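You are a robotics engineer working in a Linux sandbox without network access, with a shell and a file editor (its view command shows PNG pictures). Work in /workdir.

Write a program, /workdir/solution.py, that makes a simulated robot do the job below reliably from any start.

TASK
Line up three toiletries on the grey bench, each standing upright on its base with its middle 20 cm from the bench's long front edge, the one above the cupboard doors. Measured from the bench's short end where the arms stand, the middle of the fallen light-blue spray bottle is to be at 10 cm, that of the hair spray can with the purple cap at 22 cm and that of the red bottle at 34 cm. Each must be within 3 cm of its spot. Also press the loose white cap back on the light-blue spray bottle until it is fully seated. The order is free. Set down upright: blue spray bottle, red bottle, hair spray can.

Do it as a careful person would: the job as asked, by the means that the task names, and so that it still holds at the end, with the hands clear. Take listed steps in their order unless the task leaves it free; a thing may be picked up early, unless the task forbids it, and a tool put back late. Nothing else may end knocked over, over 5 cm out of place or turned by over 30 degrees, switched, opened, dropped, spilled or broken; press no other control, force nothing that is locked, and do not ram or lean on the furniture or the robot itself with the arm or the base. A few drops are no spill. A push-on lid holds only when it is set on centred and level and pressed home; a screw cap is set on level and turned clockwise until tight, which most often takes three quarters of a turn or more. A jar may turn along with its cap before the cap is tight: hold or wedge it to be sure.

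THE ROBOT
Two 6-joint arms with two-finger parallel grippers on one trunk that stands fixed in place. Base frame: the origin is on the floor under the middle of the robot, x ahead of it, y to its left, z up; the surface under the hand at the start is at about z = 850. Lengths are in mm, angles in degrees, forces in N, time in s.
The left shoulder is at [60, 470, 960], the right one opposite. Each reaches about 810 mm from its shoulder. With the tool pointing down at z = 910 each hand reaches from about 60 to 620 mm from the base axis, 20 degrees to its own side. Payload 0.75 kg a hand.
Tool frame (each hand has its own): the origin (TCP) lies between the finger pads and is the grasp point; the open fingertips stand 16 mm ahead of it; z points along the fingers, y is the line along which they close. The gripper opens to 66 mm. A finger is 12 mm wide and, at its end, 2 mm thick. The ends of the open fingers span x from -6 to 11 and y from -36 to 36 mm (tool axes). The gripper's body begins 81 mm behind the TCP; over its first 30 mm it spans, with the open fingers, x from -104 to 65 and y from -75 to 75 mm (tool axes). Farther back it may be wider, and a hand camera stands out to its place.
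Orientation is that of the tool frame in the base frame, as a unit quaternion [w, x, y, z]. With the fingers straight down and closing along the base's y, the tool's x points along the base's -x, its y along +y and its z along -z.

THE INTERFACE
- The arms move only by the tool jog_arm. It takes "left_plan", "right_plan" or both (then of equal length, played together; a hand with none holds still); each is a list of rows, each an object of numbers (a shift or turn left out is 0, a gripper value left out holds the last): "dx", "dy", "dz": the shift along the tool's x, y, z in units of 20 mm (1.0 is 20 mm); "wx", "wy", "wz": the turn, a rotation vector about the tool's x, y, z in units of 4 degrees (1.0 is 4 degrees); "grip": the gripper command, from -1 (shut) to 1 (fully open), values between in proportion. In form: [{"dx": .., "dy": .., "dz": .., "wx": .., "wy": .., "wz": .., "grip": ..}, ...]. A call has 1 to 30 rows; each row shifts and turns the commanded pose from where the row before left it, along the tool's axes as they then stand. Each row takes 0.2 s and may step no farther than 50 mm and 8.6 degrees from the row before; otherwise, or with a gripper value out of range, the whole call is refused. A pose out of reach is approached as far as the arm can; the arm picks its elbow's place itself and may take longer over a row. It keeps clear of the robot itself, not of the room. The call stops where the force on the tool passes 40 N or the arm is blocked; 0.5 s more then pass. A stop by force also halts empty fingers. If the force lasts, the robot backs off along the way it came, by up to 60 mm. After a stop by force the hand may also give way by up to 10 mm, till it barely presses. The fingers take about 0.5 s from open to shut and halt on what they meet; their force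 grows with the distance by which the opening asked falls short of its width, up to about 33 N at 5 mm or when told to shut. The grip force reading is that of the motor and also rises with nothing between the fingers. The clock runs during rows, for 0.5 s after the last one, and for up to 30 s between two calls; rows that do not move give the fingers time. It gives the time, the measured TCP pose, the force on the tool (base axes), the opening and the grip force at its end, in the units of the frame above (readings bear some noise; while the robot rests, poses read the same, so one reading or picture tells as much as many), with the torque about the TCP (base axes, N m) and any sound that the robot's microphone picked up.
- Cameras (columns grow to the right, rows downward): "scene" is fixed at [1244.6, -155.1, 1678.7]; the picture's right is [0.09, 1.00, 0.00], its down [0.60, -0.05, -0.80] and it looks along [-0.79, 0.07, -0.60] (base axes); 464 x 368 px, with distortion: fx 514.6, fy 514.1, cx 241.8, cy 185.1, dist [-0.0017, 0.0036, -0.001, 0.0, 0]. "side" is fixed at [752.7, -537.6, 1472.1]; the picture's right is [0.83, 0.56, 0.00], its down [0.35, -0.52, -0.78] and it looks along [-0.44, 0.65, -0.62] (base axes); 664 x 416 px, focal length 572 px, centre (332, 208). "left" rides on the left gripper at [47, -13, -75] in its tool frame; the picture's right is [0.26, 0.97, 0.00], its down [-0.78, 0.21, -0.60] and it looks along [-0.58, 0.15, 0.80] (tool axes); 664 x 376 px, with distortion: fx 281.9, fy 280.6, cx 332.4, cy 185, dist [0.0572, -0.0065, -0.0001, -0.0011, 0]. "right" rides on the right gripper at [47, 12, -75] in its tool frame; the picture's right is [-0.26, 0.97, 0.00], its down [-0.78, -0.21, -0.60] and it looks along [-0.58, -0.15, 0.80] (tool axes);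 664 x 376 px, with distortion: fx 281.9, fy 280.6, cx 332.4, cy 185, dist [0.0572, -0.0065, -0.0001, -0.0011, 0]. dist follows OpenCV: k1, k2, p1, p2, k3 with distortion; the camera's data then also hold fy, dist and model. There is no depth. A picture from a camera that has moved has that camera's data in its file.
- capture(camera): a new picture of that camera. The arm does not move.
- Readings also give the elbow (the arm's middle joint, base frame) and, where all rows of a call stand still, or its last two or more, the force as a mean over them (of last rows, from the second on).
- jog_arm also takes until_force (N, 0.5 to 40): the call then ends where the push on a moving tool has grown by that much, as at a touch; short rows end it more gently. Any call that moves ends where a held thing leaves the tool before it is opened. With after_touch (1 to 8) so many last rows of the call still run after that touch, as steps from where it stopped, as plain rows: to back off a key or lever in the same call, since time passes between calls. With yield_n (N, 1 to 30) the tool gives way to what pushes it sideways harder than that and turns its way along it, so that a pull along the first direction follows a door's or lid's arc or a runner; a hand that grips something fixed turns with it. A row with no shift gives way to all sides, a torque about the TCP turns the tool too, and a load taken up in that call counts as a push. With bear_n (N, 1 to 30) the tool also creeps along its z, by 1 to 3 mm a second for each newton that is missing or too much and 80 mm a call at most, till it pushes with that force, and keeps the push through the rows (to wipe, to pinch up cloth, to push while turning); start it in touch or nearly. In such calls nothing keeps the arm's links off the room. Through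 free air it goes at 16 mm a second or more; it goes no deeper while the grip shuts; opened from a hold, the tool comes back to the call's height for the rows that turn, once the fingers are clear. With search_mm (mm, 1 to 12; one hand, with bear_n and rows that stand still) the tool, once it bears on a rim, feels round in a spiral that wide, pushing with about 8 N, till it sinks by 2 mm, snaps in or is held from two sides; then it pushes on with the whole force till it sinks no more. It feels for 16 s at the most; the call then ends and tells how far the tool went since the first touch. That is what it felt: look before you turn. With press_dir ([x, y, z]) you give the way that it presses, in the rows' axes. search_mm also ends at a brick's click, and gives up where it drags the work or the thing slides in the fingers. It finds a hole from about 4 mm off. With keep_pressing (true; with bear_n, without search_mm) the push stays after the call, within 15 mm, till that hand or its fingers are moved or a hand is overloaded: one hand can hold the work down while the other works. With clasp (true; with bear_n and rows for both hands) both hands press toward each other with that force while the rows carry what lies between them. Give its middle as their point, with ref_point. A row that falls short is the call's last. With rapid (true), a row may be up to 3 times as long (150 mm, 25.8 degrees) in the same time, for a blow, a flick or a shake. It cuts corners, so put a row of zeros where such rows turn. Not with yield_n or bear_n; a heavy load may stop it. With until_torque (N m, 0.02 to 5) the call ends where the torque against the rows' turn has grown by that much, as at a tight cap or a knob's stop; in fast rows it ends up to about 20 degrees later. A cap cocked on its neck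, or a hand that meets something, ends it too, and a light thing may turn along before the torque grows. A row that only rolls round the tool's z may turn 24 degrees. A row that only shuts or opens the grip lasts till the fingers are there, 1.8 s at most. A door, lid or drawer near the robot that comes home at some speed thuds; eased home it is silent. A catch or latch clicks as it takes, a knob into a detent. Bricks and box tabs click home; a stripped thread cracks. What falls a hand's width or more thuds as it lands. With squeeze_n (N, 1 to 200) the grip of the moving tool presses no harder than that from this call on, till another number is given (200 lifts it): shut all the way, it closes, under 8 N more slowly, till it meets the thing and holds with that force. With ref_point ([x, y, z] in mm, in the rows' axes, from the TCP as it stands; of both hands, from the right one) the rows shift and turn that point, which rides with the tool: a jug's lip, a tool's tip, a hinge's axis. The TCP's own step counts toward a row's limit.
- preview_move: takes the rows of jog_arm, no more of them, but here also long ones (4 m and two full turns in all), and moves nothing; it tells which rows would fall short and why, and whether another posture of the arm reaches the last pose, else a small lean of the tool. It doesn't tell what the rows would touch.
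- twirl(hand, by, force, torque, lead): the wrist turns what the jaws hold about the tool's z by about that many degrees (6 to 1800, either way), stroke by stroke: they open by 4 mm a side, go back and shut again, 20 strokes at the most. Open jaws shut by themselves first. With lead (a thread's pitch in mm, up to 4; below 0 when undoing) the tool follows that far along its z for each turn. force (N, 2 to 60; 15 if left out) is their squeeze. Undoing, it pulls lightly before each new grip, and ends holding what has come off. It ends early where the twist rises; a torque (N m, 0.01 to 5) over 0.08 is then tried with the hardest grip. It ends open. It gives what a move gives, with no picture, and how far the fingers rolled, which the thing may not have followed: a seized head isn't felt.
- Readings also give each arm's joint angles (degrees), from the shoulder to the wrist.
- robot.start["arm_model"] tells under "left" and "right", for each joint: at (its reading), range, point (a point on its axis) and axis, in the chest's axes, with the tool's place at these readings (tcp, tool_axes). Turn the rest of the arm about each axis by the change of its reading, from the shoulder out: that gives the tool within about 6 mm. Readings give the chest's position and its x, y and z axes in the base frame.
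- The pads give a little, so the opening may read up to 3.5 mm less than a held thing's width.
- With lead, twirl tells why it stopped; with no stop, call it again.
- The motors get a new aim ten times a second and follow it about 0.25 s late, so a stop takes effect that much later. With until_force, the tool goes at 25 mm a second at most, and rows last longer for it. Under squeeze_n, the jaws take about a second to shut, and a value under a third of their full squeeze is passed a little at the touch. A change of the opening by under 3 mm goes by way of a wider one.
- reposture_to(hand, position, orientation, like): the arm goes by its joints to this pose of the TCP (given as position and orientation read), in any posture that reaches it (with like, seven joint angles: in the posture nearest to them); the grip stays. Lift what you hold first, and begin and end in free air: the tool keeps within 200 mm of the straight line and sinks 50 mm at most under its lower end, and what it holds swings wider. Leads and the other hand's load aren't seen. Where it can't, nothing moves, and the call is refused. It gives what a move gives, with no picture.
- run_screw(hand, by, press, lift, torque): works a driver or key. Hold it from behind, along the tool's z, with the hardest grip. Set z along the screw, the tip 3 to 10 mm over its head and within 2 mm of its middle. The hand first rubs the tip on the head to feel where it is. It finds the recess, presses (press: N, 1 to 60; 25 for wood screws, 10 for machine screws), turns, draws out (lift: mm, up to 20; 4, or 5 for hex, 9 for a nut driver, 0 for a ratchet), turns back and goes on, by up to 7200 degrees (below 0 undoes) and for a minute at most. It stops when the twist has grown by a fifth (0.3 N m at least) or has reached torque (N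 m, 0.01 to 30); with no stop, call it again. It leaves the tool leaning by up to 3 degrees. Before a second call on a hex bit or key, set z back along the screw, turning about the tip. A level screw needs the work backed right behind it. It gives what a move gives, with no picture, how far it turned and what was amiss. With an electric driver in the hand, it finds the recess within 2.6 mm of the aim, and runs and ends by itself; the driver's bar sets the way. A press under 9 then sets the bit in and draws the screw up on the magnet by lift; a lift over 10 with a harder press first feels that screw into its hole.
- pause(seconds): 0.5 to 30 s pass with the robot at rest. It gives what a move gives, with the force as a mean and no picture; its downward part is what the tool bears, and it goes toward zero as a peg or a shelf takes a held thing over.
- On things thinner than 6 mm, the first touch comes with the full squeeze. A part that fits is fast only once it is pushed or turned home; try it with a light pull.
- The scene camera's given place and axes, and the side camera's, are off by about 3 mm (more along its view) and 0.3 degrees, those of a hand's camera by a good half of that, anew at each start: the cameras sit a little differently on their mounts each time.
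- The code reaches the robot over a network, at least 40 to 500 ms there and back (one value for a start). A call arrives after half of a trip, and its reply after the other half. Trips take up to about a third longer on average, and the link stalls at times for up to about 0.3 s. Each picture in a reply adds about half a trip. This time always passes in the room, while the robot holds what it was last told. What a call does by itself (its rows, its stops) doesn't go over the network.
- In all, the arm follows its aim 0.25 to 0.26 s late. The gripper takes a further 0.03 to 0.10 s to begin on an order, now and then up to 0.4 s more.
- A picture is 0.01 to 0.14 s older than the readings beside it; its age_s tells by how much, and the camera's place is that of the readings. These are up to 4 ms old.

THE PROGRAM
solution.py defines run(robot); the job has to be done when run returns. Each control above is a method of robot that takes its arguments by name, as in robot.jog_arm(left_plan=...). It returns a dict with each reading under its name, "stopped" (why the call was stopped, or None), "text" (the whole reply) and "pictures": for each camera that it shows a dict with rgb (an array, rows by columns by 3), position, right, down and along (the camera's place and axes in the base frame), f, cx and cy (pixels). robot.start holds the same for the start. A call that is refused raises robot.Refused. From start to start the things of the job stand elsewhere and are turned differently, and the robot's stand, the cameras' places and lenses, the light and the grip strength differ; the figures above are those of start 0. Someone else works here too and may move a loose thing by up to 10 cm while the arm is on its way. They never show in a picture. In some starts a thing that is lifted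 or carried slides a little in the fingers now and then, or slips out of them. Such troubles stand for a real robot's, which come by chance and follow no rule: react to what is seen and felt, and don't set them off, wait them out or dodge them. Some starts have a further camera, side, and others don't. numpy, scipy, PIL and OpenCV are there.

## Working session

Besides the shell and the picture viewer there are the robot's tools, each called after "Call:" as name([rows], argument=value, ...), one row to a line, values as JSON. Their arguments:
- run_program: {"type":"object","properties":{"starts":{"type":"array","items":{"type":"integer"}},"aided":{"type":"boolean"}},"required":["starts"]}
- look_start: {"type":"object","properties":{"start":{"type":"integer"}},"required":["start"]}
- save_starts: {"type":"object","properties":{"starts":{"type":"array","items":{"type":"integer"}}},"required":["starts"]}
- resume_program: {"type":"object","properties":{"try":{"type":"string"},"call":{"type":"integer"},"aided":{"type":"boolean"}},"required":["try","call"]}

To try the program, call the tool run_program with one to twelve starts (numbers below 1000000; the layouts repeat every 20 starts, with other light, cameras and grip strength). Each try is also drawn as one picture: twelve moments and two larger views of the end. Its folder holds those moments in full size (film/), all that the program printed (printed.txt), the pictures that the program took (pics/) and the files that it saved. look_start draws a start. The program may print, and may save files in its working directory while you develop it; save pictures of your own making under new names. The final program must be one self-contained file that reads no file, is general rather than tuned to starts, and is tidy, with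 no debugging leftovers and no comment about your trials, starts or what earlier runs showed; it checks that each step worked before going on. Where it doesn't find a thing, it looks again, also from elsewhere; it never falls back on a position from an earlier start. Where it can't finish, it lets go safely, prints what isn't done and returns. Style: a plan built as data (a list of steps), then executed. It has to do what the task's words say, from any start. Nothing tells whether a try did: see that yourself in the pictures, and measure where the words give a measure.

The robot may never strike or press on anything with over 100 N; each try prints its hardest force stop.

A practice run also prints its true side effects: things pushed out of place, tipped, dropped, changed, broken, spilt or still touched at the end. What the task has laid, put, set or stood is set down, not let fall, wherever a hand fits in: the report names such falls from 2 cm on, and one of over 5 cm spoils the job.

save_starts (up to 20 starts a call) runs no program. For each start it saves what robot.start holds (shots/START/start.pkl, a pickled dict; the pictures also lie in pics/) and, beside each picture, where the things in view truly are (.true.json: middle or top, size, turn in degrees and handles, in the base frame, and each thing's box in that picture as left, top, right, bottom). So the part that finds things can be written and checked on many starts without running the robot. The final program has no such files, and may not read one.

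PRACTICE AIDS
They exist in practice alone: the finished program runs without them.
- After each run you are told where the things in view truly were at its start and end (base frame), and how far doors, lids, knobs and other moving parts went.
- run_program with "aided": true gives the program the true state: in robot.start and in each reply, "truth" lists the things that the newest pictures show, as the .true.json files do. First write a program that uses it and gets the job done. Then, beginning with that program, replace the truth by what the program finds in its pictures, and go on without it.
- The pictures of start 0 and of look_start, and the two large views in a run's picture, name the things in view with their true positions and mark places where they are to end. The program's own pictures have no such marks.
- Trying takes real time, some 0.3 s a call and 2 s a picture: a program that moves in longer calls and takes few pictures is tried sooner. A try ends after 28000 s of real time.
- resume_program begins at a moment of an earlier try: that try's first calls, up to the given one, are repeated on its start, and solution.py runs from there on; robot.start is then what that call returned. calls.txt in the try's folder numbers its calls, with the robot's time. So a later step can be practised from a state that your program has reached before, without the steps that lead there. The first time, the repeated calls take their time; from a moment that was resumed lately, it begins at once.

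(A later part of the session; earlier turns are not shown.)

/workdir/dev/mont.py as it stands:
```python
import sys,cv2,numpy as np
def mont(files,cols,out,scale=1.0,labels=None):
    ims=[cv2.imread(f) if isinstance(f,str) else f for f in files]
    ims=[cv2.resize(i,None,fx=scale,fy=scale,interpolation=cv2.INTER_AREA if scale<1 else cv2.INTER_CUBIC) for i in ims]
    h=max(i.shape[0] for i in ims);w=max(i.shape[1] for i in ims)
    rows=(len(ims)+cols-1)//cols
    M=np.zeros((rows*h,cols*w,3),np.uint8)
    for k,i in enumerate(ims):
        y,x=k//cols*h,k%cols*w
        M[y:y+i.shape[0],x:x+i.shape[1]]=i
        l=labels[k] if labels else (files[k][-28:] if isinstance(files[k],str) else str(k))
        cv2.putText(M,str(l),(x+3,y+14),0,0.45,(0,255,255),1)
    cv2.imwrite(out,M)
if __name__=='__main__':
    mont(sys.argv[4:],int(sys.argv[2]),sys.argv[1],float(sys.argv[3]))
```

View /workdir/pics/scenes_a.png

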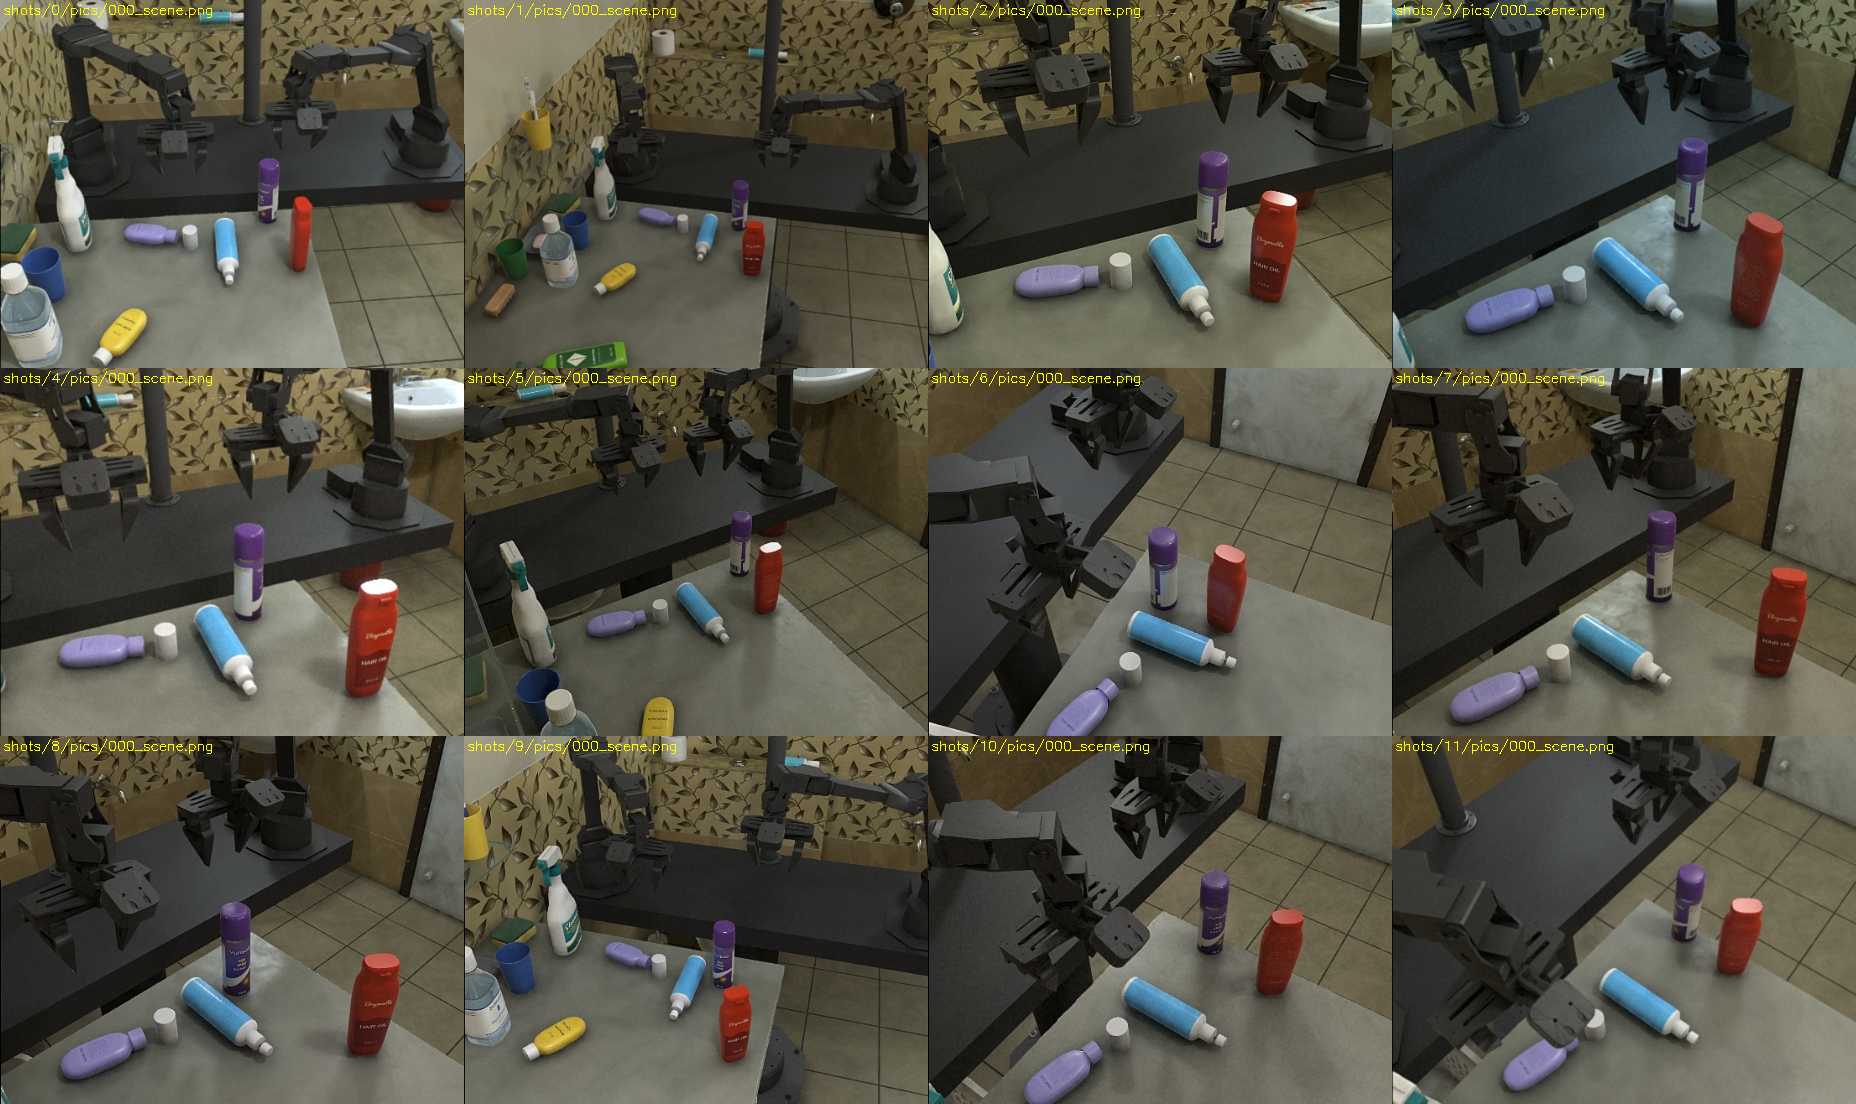

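View /workdir/pics/scenes_b.png

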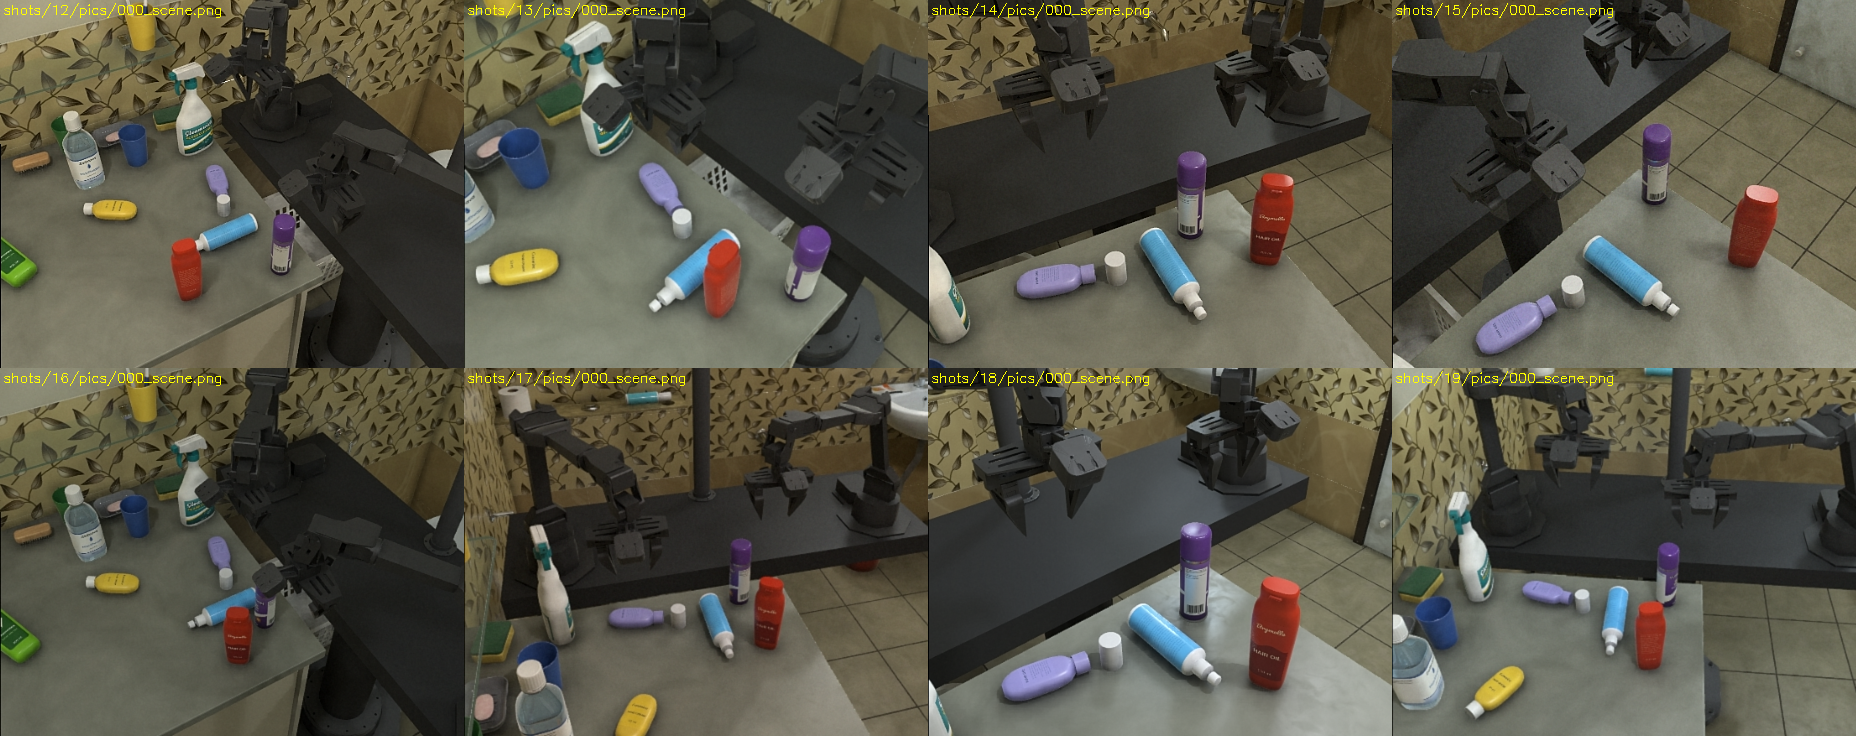

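```bash
cd /workdir; python3 dev/mont.py pics/sides_a.png 4 0.72 $(for i in $(seq 0 19); do echo shots/$i/pics/000_side.png; done)
python3 dev/mont.py pics/hands_a.png 3 1.0 $(for i in 0 3 5 12 14 17; do echo shots/$i/pics/000_right.png shots/$i/pics/000_left.png; done); python3 - <<'E'
import pickle,numpy as np
np.set_printoptions(precision=3,suppress=True,linewidth=200)
for s in range(20):
    d=pickle.load(open(f'shots/{s}/start.pkl','rb'))
    p=d['pictures']
    print(s,p['side']['position'],p['side']['along'],p['side']['f'],p['side']['rgb'].shape,p['right']['f'],p['right']['cx'],p['right']['dist'],p['left']['f'],p['left']['rgb'].shape)
E
```

```text
0 [ 752.7 -537.6 1472.1] [-0.436  0.649 -0.623] 571.5 (416, 664, 3) 281.9 332.4 [ 0.057 -0.006 -0.    -0.001  0.   ] 281.9 (376, 664, 3)
1 [ 960.2  -15.5 1461. ] [-0.779 -0.145 -0.61 ] 545.2 (416, 664, 3) 281.9 332.4 [ 0.057 -0.006 -0.    -0.001  0.   ] 281.9 (376, 664, 3)
2 [1647.5 -125.2 1793.6] [-0.857  0.007 -0.516] 571.5 (416, 664, 3) 281.9 332.4 [ 0.057 -0.006 -0.    -0.001  0.   ] 281.9 (376, 664, 3)
3 [ 545.   525.2 1437.7] [-0.189 -0.831 -0.523] 571.5 (416, 664, 3) 281.9 332.4 [ 0.057 -0.006 -0.    -0.001  0.   ] 281.9 (376, 664, 3)
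4 [1237.2  352.3 1548.1] [-0.791 -0.376 -0.484] 571.5 (416, 664, 3) 281.9 332.4 [ 0.057 -0.006 -0.    -0.001  0.   ] 281.9 (376, 664, 3)
5 [1603.2  265.6 1897.9] [-0.794 -0.188 -0.578] 571.5 (416, 664, 3) 281.9 332.4 [ 0.057 -0.006 -0.    -0.001  0.   ] 281.9 (376, 664, 3)
6 [ 552.6  438.9 1561.9] [-0.143 -0.712 -0.687] 571.5 (416, 664, 3) 281.9 332.4 [ 0.057 -0.006 -0.    -0.001  0.   ] 281.9 (376, 664, 3)
7 [1047.7  564.5 1594.8] [-0.593 -0.608 -0.528] 571.5 (416, 664, 3) 281.9 332.4 [ 0.057 -0.006 -0.    -0.001  0.   ] 281.9 (376, 664, 3)
8 [1519.3 -383.6 1924. ] [-0.765  0.233 -0.6  ] 571.5 (416, 664, 3) 281.9 332.4 [ 0.057 -0.006 -0.    -0.001  0.   ] 281.9 (376, 664, 3)
9 [1002.3 1008.9 1902.7] [-0.375 -0.717 -0.588] 571.5 (416, 664, 3) 281.9 332.4 [ 0.057 -0.006 -0.    -0.001  0.   ] 281.9 (376, 664, 3)
10 [ 924.7  332.4 1880.8] [-0.499 -0.413 -0.762] 571.5 (416, 664, 3) 281.9 332.4 [ 0.057 -0.006 -0.    -0.001  0.   ] 281.9 (376, 664, 3)
11 [ 704.   174.2 1624.6] [-0.441 -0.421 -0.792] 571.5 (416, 664, 3) 281.9 332.4 [ 0.057 -0.006 -0.    -0.001  0.   ] 281.9 (376, 664, 3)
12 [1252.7 -209.3 1659.5] [-0.802  0.113 -0.586] 571.5 (416, 664, 3) 281.9 332.4 [ 0.057 -0.006 -0.    -0.001  0.   ] 281.9 (376, 664, 3)
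13 [ 992.8 -373.2 1866.9] [-0.578  0.276 -0.768] 571.5 (416, 664, 3) 281.9 332.4 [ 0.057 -0.006 -0.    -0.001  0.   ] 281.9 (376, 664, 3)
14 [1216.8 -475.2 2175.6] [-0.566  0.294 -0.77 ] 571.5 (416, 664, 3) 281.9 332.4 [ 0.057 -0.006 -0.    -0.001  0.   ] 281.9 (376, 664, 3)
15 [ 440.3  445.  1586.9] [-0.026 -0.706 -0.708] 571.5 (416, 664, 3) 281.9 332.4 [ 0.057 -0.006 -0.    -0.001  0.   ] 281.9 (376, 664, 3)
16 [ 778.4 -280.6 1596.2] [-0.535  0.333 -0.776] 524.3 (416, 664, 3) 281.9 332.4 [ 0.057 -0.006 -0.    -0.001  0.   ] 281.9 (376, 664, 3)
17 [1159.5  336.5 1625.5] [-0.73  -0.404 -0.552] 571.5 (416, 664, 3) 281.9 332.4 [ 0.057 -0.006 -0.    -0.001  0.   ] 281.9 (376, 664, 3)
18 [1289.6   55.3 1612.6] [-0.838 -0.069 -0.542] 571.5 (416, 664, 3) 281.9 332.4 [ 0.057 -0.006 -0.    -0.001  0.   ] 281.9 (376, 664, 3)
19 [1722.6  613.9 2316.1] [-0.683 -0.353 -0.639] 571.5 (416, 664, 3) 281.9 332.4 [ 0.057 -0.006 -0.    -0.001  0.   ] 281.9 (376, 664, 3)
```

View /workdir/pics/sides_a.png

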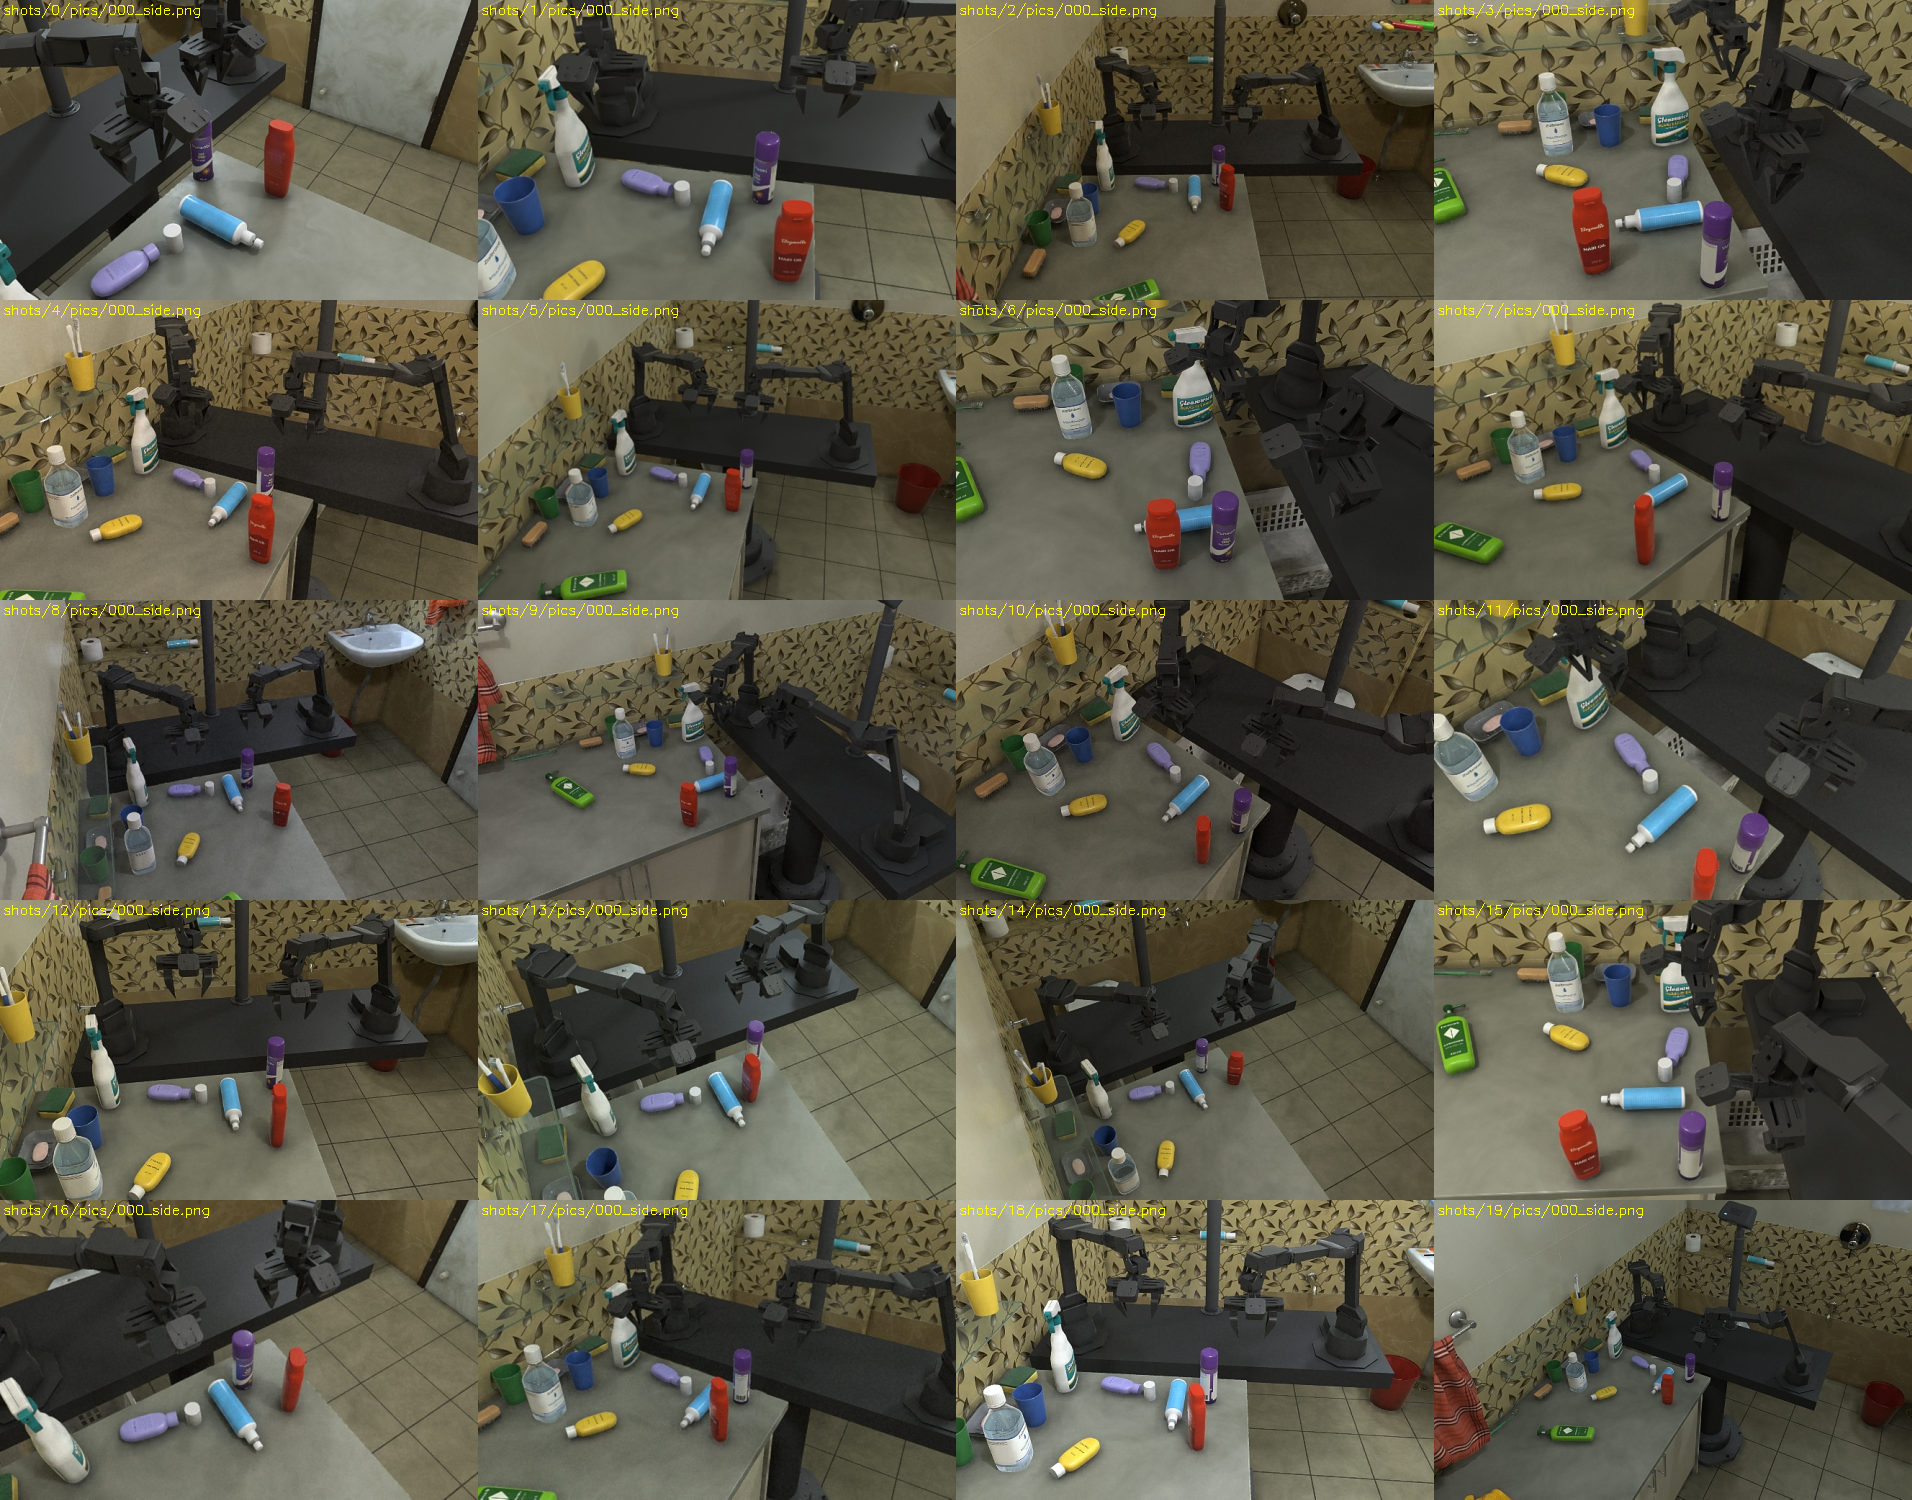

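View /workdir/pics/hands_a.png

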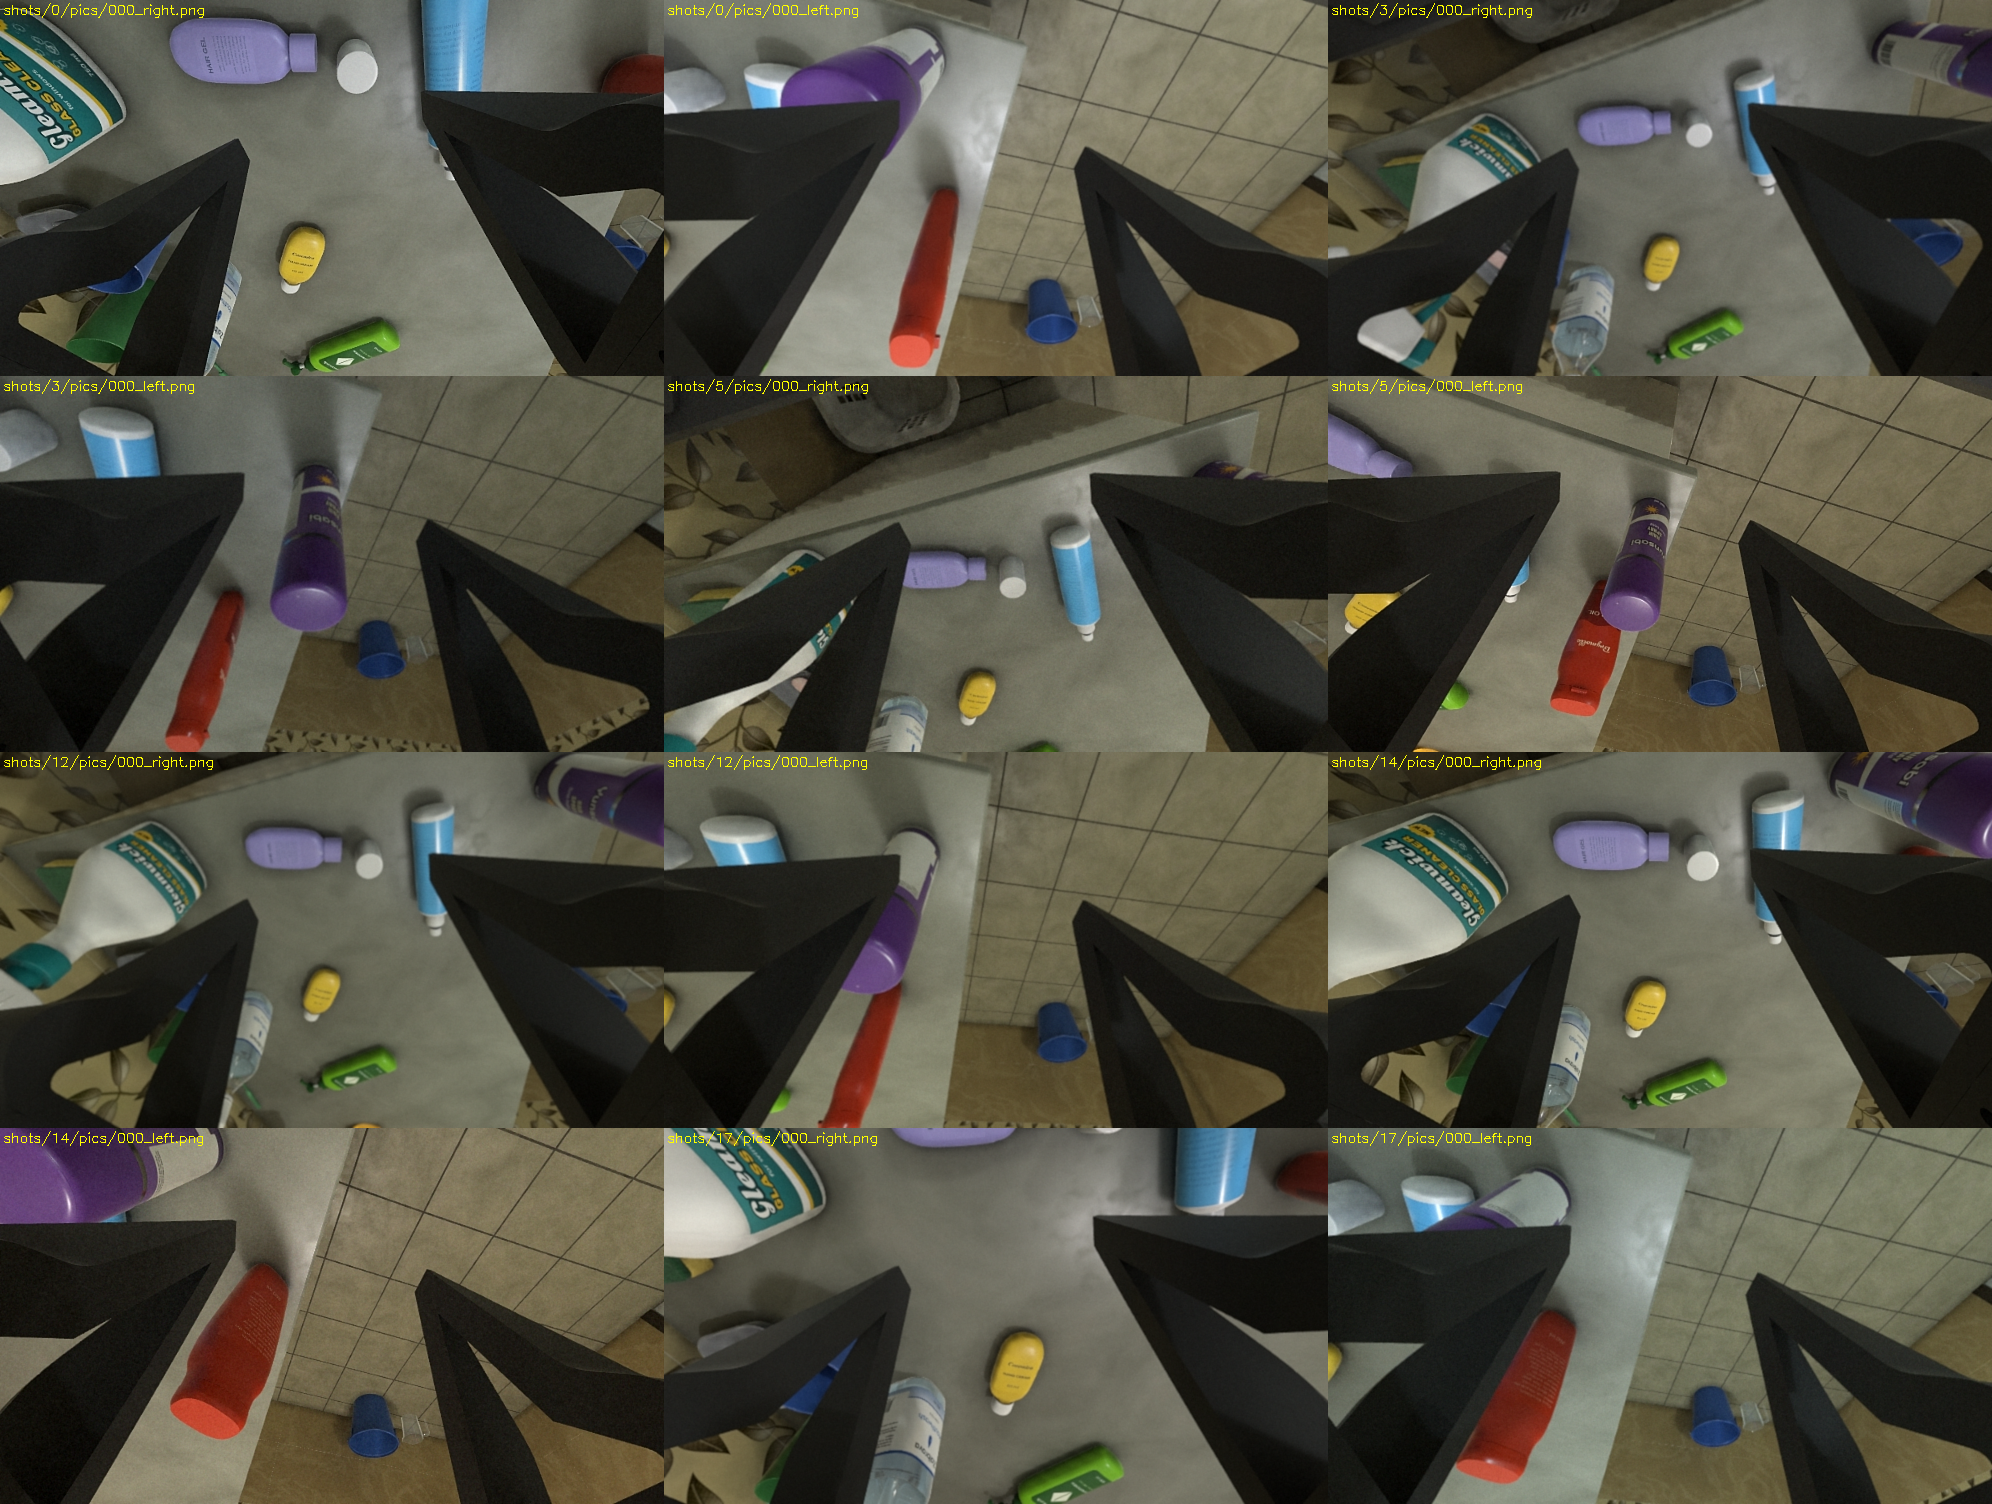

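```bash
cd /workdir; cat > dev/kin0.py <<'E'
import math, pickle, time
import numpy as np
import cv2
from scipy.spatial.transform import Rotation
np.set_printoptions(precision=1, suppress=True, linewidth=200)
SIGN = {"right": 1.0, "left": -1.0}
LIM = np.array([[-175,175],[-104,70],[2,178],[-175,175],[-105,126],[-175,175]],float)
def rot(v): return Rotation.from_rotvec(np.radians(v)).as_matrix()
def rotvec(R): return np.degrees(Rotation.from_matrix(R).as_rotvec())
def rz(a):
    c,s=math.cos(math.radians(a)),math.sin(math.radians(a)); return np.array([[c,-s,0],[s,c,0],[0,0,1.]])
def ry(a):
    c,s=math.cos(math.radians(a)),math.sin(math.radians(a)); return np.array([[c,0,s],[0,1.,0],[-s,0,c]])
def pose(R,p):
    T=np.eye(4);T[:3,:3]=R;T[:3,3]=p;return T
def aim(yaw,pitch,roll=0): return rz(yaw)@ry(90+pitch)@rz(roll)
def shoulder(h): return np.array([60,-470*SIGN[h],960.])
def fk(h,q):
    s=SIGN[h]
    R=rz(s*q[0])@ry(q[1]); e=shoulder(h)+R@[60,0,300]
    R=R@ry(q[2]); w=e+R@[0,0,300]
    R=R@rz(s*q[3])@ry(q[4])@rz(s*q[5])
    return pose(R,w+R@[0,0,200])
def ik(h,T,near):
    s=SIGN[h]; w=T[:3,3]-200*T[:3,2]-shoulder(h)
    a=math.hypot(60,300); d=np.linalg.norm(w)
    if d>a+300-0.5: return None
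    q1=math.degrees(math.atan2(w[1],w[0])); off=math.degrees(math.atan2(60,300))
    lean=math.degrees(math.atan2(math.hypot(w[0],w[1]),w[2]))-math.degrees(math.acos((a*a+d*d-9e4)/(2*a*d)))
    bend=180-math.degrees(math.acos((a*a+9e4-d*d)/(600*a)))
    q2=lean-off;q3=bend+off
    M=(rz(q1)@ry(q2+q3)).T@T[:3,:3]
    q5=math.degrees(math.acos(np.clip(M[2,2],-1,1)));q4=math.degrees(math.atan2(M[1,2],M[0,2]));q6=math.degrees(math.atan2(M[2,1],-M[2,0]))
    wrap=lambda v:(v+180)%360-180
    c=[np.array([s*q1,q2,q3,s*q4,q5,s*q6]),np.array([s*q1,q2,q3,wrap(s*q4+180),-q5,wrap(s*q6+180)])]
    c=[q for q in c if np.all(q>=LIM[:,0]) and np.all(q<=LIM[:,1])]
    return min(c,key=lambda q:np.abs(q-near).sum()) if c else None
def read_pose(r,h):
    w,x,y,z=r[h+'_orientation']; return pose(Rotation.from_quat([x,y,z,w]).as_matrix(),r[h+'_position'])
def read_q(r,h): return np.array(r[h+'_joint angles'])[[0,1,3,4,5,6]]
def row(A,B):
    D=np.linalg.inv(A)@B; v=rotvec(D[:3,:3])/4; t=D[:3,3]/20
    return dict(dx=t[0],dy=t[1],dz=t[2],wx=v[0],wy=v[1],wz=v[2])
def between(A,B,t): return pose(A[:3,:3]@rot(t*rotvec(A[:3,:3].T@B[:3,:3])),A[:3,3]+t*(B[:3,3]-A[:3,3]))
class Bot:
    def __init__(s,robot):
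        s.robot=robot;s.r=robot.start;s.cmd={h:read_pose(s.r,h) for h in SIGN};s.log=[];s.pics=[]
    def jog(s,h,rows,**kw):
        rows=[{k:float(v) for k,v in r.items()} for r in rows]
        s.r=s.robot.jog_arm(**{h+'_plan':rows},**kw); s.keep('jog',h); return s.r
    def keep(s,what,h=None):
        s.log.append(dict(what=what,h=h,cmd={k:v.copy() for k,v in s.cmd.items()},**{k:v for k,v in s.r.items() if k!='pictures'}))
    def line(s,h,T,mm=25,deg=6,tail=1,**kw):
        A=s.cmd[h]; n=max(1,math.ceil(max(np.linalg.norm(T[:3,3]-A[:3,3])/mm,np.linalg.norm(rotvec(A[:3,:3].T@T[:3,:3]))/deg)))
        P=[between(A,T,i/n) for i in range(n+1)]
        return s.path(h,P,tail,**kw)
    def path(s,h,P,tail=1,**kw):
        rows=[row(a,b) for a,b in zip(P,P[1:])]+[{'dx':0}]*tail
        s.cmd[h]=P[-1]
        for i in range(0,len(rows),30):
            s.jog(h,rows[i:i+30],**kw)
            if s.r['stopped']: print('STOP',s.r['stopped']);break
        return s.r
    def joint(s,h,T,near=None):
        q0=ik(h,s.cmd[h],read_q(s.r,h)); q1=ik(h,T,q0 if near is None else near)
        if q1 is None: print('no ik');return
        n=2
        while True:
            P=[fk(h,q0+(q1-q0)*i/n) for i in range(n+1)]
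            if all(np.linalg.norm(a[:3,3]-b[:3,3])<30 and np.linalg.norm(rotvec(a[:3,:3].T@b[:3,:3]))<7 for a,b in zip(P,P[1:])) and np.abs(q1-q0).max()/n<10:break
            n+=1
        return s.path(h,P)
    def grip(s,h,g,n=3,**kw): return s.jog(h,[{'grip':g}]*n,**kw)
    def T(s,h): return read_pose(s.r,h)
    def settle(s,h,goal,tol=1.0,n=5,verbose=False):
        for i in range(n):
            M=s.T(h); e=goal[:3,3]-M[:3,3]; w=rotvec(goal[:3,:3]@M[:3,:3].T)
            if verbose: print('   settle',e,w)
            if np.linalg.norm(e)<tol and np.linalg.norm(w)<tol*0.7:break
            C=s.cmd[h]; s.line(h,pose(rot(w)@C[:3,:3],C[:3,3]+e))
    def show(s,h,tag=''):
        M=s.T(h);C=s.cmd[h]
        print(tag,'t',s.r['clock'],'pos',M[:3,3],'err',M[:3,3]-C[:3,3],'rerr',rotvec(M[:3,:3]@C[:3,:3].T),'q',read_q(s.r,h),'F',np.array(s.r[h+'_force']),'open',s.r[h+'_opening'],s.r[h+'_grip_force'],s.r['stopped'] or '')
    def cap(s,c):
        r=s.robot.capture(camera=c); s.pics.append((c,r)); return r
    def save(s):
        pickle.dump(dict(log=s.log,pics=s.pics),open('data.pkl','wb'))
E
cat > dev/e1.py <<'E'
def run(robot):
    b=Bot(robot)
    for h in SIGN: print(fk(h,read_q(b.r,h))-b.T(h))
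    r=b.jog('right',[{'dx':0}]); print(r.keys(), r.get('pictures',{}).keys()); print(r['text'])
    b.show('right','zero')
    for h in SIGN:
        T=b.cmd[h].copy();T[2,3]+=80;b.line(h,T);b.show(h,'up')
    for i in range(2):
        b.jog('right',[{'dx':0}]*3);b.show('right','zero')
    r=b.cap('right');print(r.keys());print(r['text'])
    for d in [(1,0,0)]*8+[(-1,0,0)]*8+[(0,0,2)]*6+[(0,0,-2)]*8:
        T=b.cmd['right'].copy();T[:3,3]+=d;b.line('right',T);b.show('right',str(d))
    for h,yaw,pitch,p in [('right',45,60,(380,-200,980)),('right',45,45,(400,-180,1000)),('right',45,30,(430,-80,1060)),('right',45,15,(480,-40,1080)),('right',45,5,(550,20,1090)),('right',45,60,(330,-250,1100)),
                          ('left',-60,45,(300,100,1080)),('left',-50,20,(390,110,1000)),('left',-60,30,(260,100,1000)),('left',-60,60,(260,150,1100))]:
        G=pose(aim(yaw,pitch),p)
        b.joint(h,G);b.show(h,'go');b.settle(h,G,verbose=True);b.show(h,'settled')
        b.cap(h)
    b.cap('scene');b.cap('side')
    b.save()
E
cat dev/kin0.py dev/e1.py > solution.py
```

```text
(no output)
```

Call:
run_program(starts=[0], aided=true)

```text
start 0: the program crashed; ended at 87 s after 68 calls; force stops 0; side effects: none; picture: runs/002_start0/film.png
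truly, at the start (base frame, mm): face mist bottle middle [421.0, -120.0, 872.0], turned 90.0 degrees; bench front top [1050.0, -48.0, 850.0], turned 90.0 degrees; hair oil bottle middle [464.0, 33.0, 932.0], turned -176.0 degrees; hair spray can middle [303.0, -13.0, 927.0], turned 37.0 degrees; lid middle [303.0, -13.0, 994.0], turned 37.0 degrees; spray cap middle [380.0, -200.0, 874.0], turned 90.0 degrees; hair oil flip lid middle [464.0, 33.0, 1020.0], turned to -0.0 degrees (shut 0.0, open 150.0); bottle cap middle [362.0, -242.0, 865.0], turned 166.0 degrees; hair gel bottle middle [349.0, -294.0, 864.0], turned 166.0 degrees; spray bottle trigger middle [371.0, -454.0, 1075.0], turned to -0.0 degrees (shut 0.0, open 20.0); face mist spray button middle [514.0, -120.0, 872.0], slid to -0.0 (shut 0.0, open 5.0); spray bottle middle [335.0, -460.0, 985.0], turned -170.0 degrees; hand cream bottle middle [627.0, -332.0, 864.0], turned -122.0 degrees; rinsing beaker middle [500.0, -490.0, 900.0], turned 90.0 degrees; lid middle [640.0, -480.0, 1051.0], turned -175.0 degrees; bottle cap middle [675.0, -362.0, 865.0], turned -122.0 degrees
truly, at the end (base frame, mm): face mist bottle middle [421.0, -120.0, 872.0], turned 90.0 degrees; bench front top [1050.0, -48.0, 850.0], turned 90.0 degrees; hair oil bottle middle [464.0, 33.0, 932.0], turned -176.0 degrees; hair spray can middle [303.0, -13.0, 927.0], turned 37.0 degrees; lid middle [303.0, -13.0, 994.0], turned 37.0 degrees; spray bottle trigger middle [371.0, -454.0, 1075.0], turned to -0.0 degrees (shut 0.0, open 20.0); hair oil flip lid middle [464.0, 33.0, 1020.0], turned to -0.0 degrees (shut 0.0, open 150.0); spray cap middle [380.0, -200.0, 874.0], turned 90.0 degrees; bottle cap middle [362.0,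 -242.0, 865.0], turned 166.0 degrees; hair gel bottle middle [349.0, -294.0, 864.0], turned 166.0 degrees; spray bottle middle [335.0, -460.0, 985.0], turned -170.0 degrees; face mist spray button middle [514.0, -120.0, 872.0], slid to -0.0 (shut 0.0, open 5.0); rinsing beaker middle [500.0, -490.0, 900.0], turned 90.0 degrees; hand cream bottle middle [627.0, -332.0, 864.0], turned -122.0 degrees; lid middle [640.0, -480.0, 1051.0], turned -175.0 degrees; mouthwash bottle middle [640.0, -480.0, 956.0], turned -175.0 degrees
truly, parts that move: hair oil flip lid turns from 0 (shut) to 150 (open) degrees: -0 at the start, -0 to -0 on the way, -0 at the end; spray bottle trigger turns from 0 (shut) to 20 (open) degrees: -0 at the start, -0 to -0 on the way, -0 at the end; face mist spray button slides from 0 (shut) to 5 (open) mm: -0 at the start, -0 to -0 on the way, -0 at the end
.1] rerr [ 0.7 -0.4  0.3] q [ 47.    4.  104.4  -6.5  11.8   7.6] F [-6.2 -5.4  0.9] open 65.9 0.1 
go t 65.7 pos [ 478.   -40.2 1081. ] err [-2.  -0.2  1. ] rerr [-0.1  0.4  0.1] q [46.  13.1 97.3  8.8 -4.9 -8.3] F [-10.3 -10.2  -0.5] open 65.9 0.0 
   settle [ 2.   0.2 -1. ] [ 0.1 -0.4 -0.1]
   settle [-0.2  0.1 -2.4] [-0.1  0.4 -0.1]
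   settle [-0.7  0.  -2.8] [-0.3  0.5 -0.1]
   settle [-1.6  1.1 -2. ] [-0.5  0.1  0.4]
   settle [0.1 1.1 1.8] [ 0.5 -0.3  0.1]
settled t 71.8 pos [ 479.7  -40.  1079.5] err [ 0.1 -2.5  5.9] rerr [ 0.1 -0.  -0.2] q [ 46.1  13.4  97.3  12.7  -5.6 -12.3] F [ 0.1 -2.8  5.4] open 65.9 0.0 
go t 74.1 pos [ 548.3   18.9 1090.3] err [-1.7 -1.1  0.3] rerr [-0.4  0.3  0.2] q [45.  30.3 75.  -1.6 -9.7  1.4] F [-16.1 -15.3  -1.8] open 65.9 0.1 
   settle [ 1.7  1.1 -0.3] [ 0.4 -0.3 -0.2]
   settle [-0.7  0.7 -0.7] [ 0.1 -0.4  0.2]
   settle [-1.3  0.4 -2.7] [-0.4  0.3  0.3]
   settle [ 0.1 -1.5 -2. ] [-0.2  0.4 -0.2]
   settle [ 0.1 -1.4 -1.1] [-0.3  0.2 -0.2]
settled t 80.2 pos [ 550.4   20.2 1088.3] err [0.5 0.9 5.1] rerr [ 0.4 -0.4  0. ] q [ 45.   31.   74.6   0.6 -10.6  -0.7] F [4.5 5.8 4.7] open 65.9 0.0 
go t 84.7 pos [ 330.8 -248.  1100. ] err [0.8 2.  0. ] rerr [0.1 0.2 0.1] q [ 36.9 -20.4 108.3   4.8  62.5  -9.3] F [11.8  8.6  5.6] open 65.9 0.0 
   settle [-0.8 -2.   0. ] [-0.1 -0.2 -0.1]
   settle [0.3 0.5 0.8] [-0.1 -0.2  0.1]
settled t 85.9 pos [ 329.7 -250.5 1099.2] err [ 0.5  1.5 -0.8] rerr [0.2 0.4 0.1] q [ 36.7 -20.7 108.6   4.8  62.6  -9.4] F [11.3 10.5  6.4] open 65.9 0.0 
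Traceback (most recent call last):
  File "solution.py", line 103, in run
    b.joint(h,G);b.show(h,'go');b.settle(h,G,verbose=True);b.show(h,'settled')
    ~~~~~~~^^^^^
  File "solution.py", line 65, in joint
    q0=ik(h,s.cmd[h],read_q(s.r,h)); q1=ik(h,T,q0 if near is None else near)
                                        ~~^^^^^^^^^^^^^^^^^^^^^^^^^^^^^^^^^^
  File "solution.py", line 37, in ik
    return min(c,key=lambda q:np.abs(q-near).sum()) if c else None
           ~~~^^^^^^^^^^^^^^^^^^^^^^^^^^^^^^^^^^^^^
  File "solution.py", line 37, in <lambda>
    return min(c,key=lambda q:np.abs(q-near).sum()) if c else None
                                     ~^~~~~
TypeError: unsupported operand type(s) for -: 'float' and 'NoneType'
```

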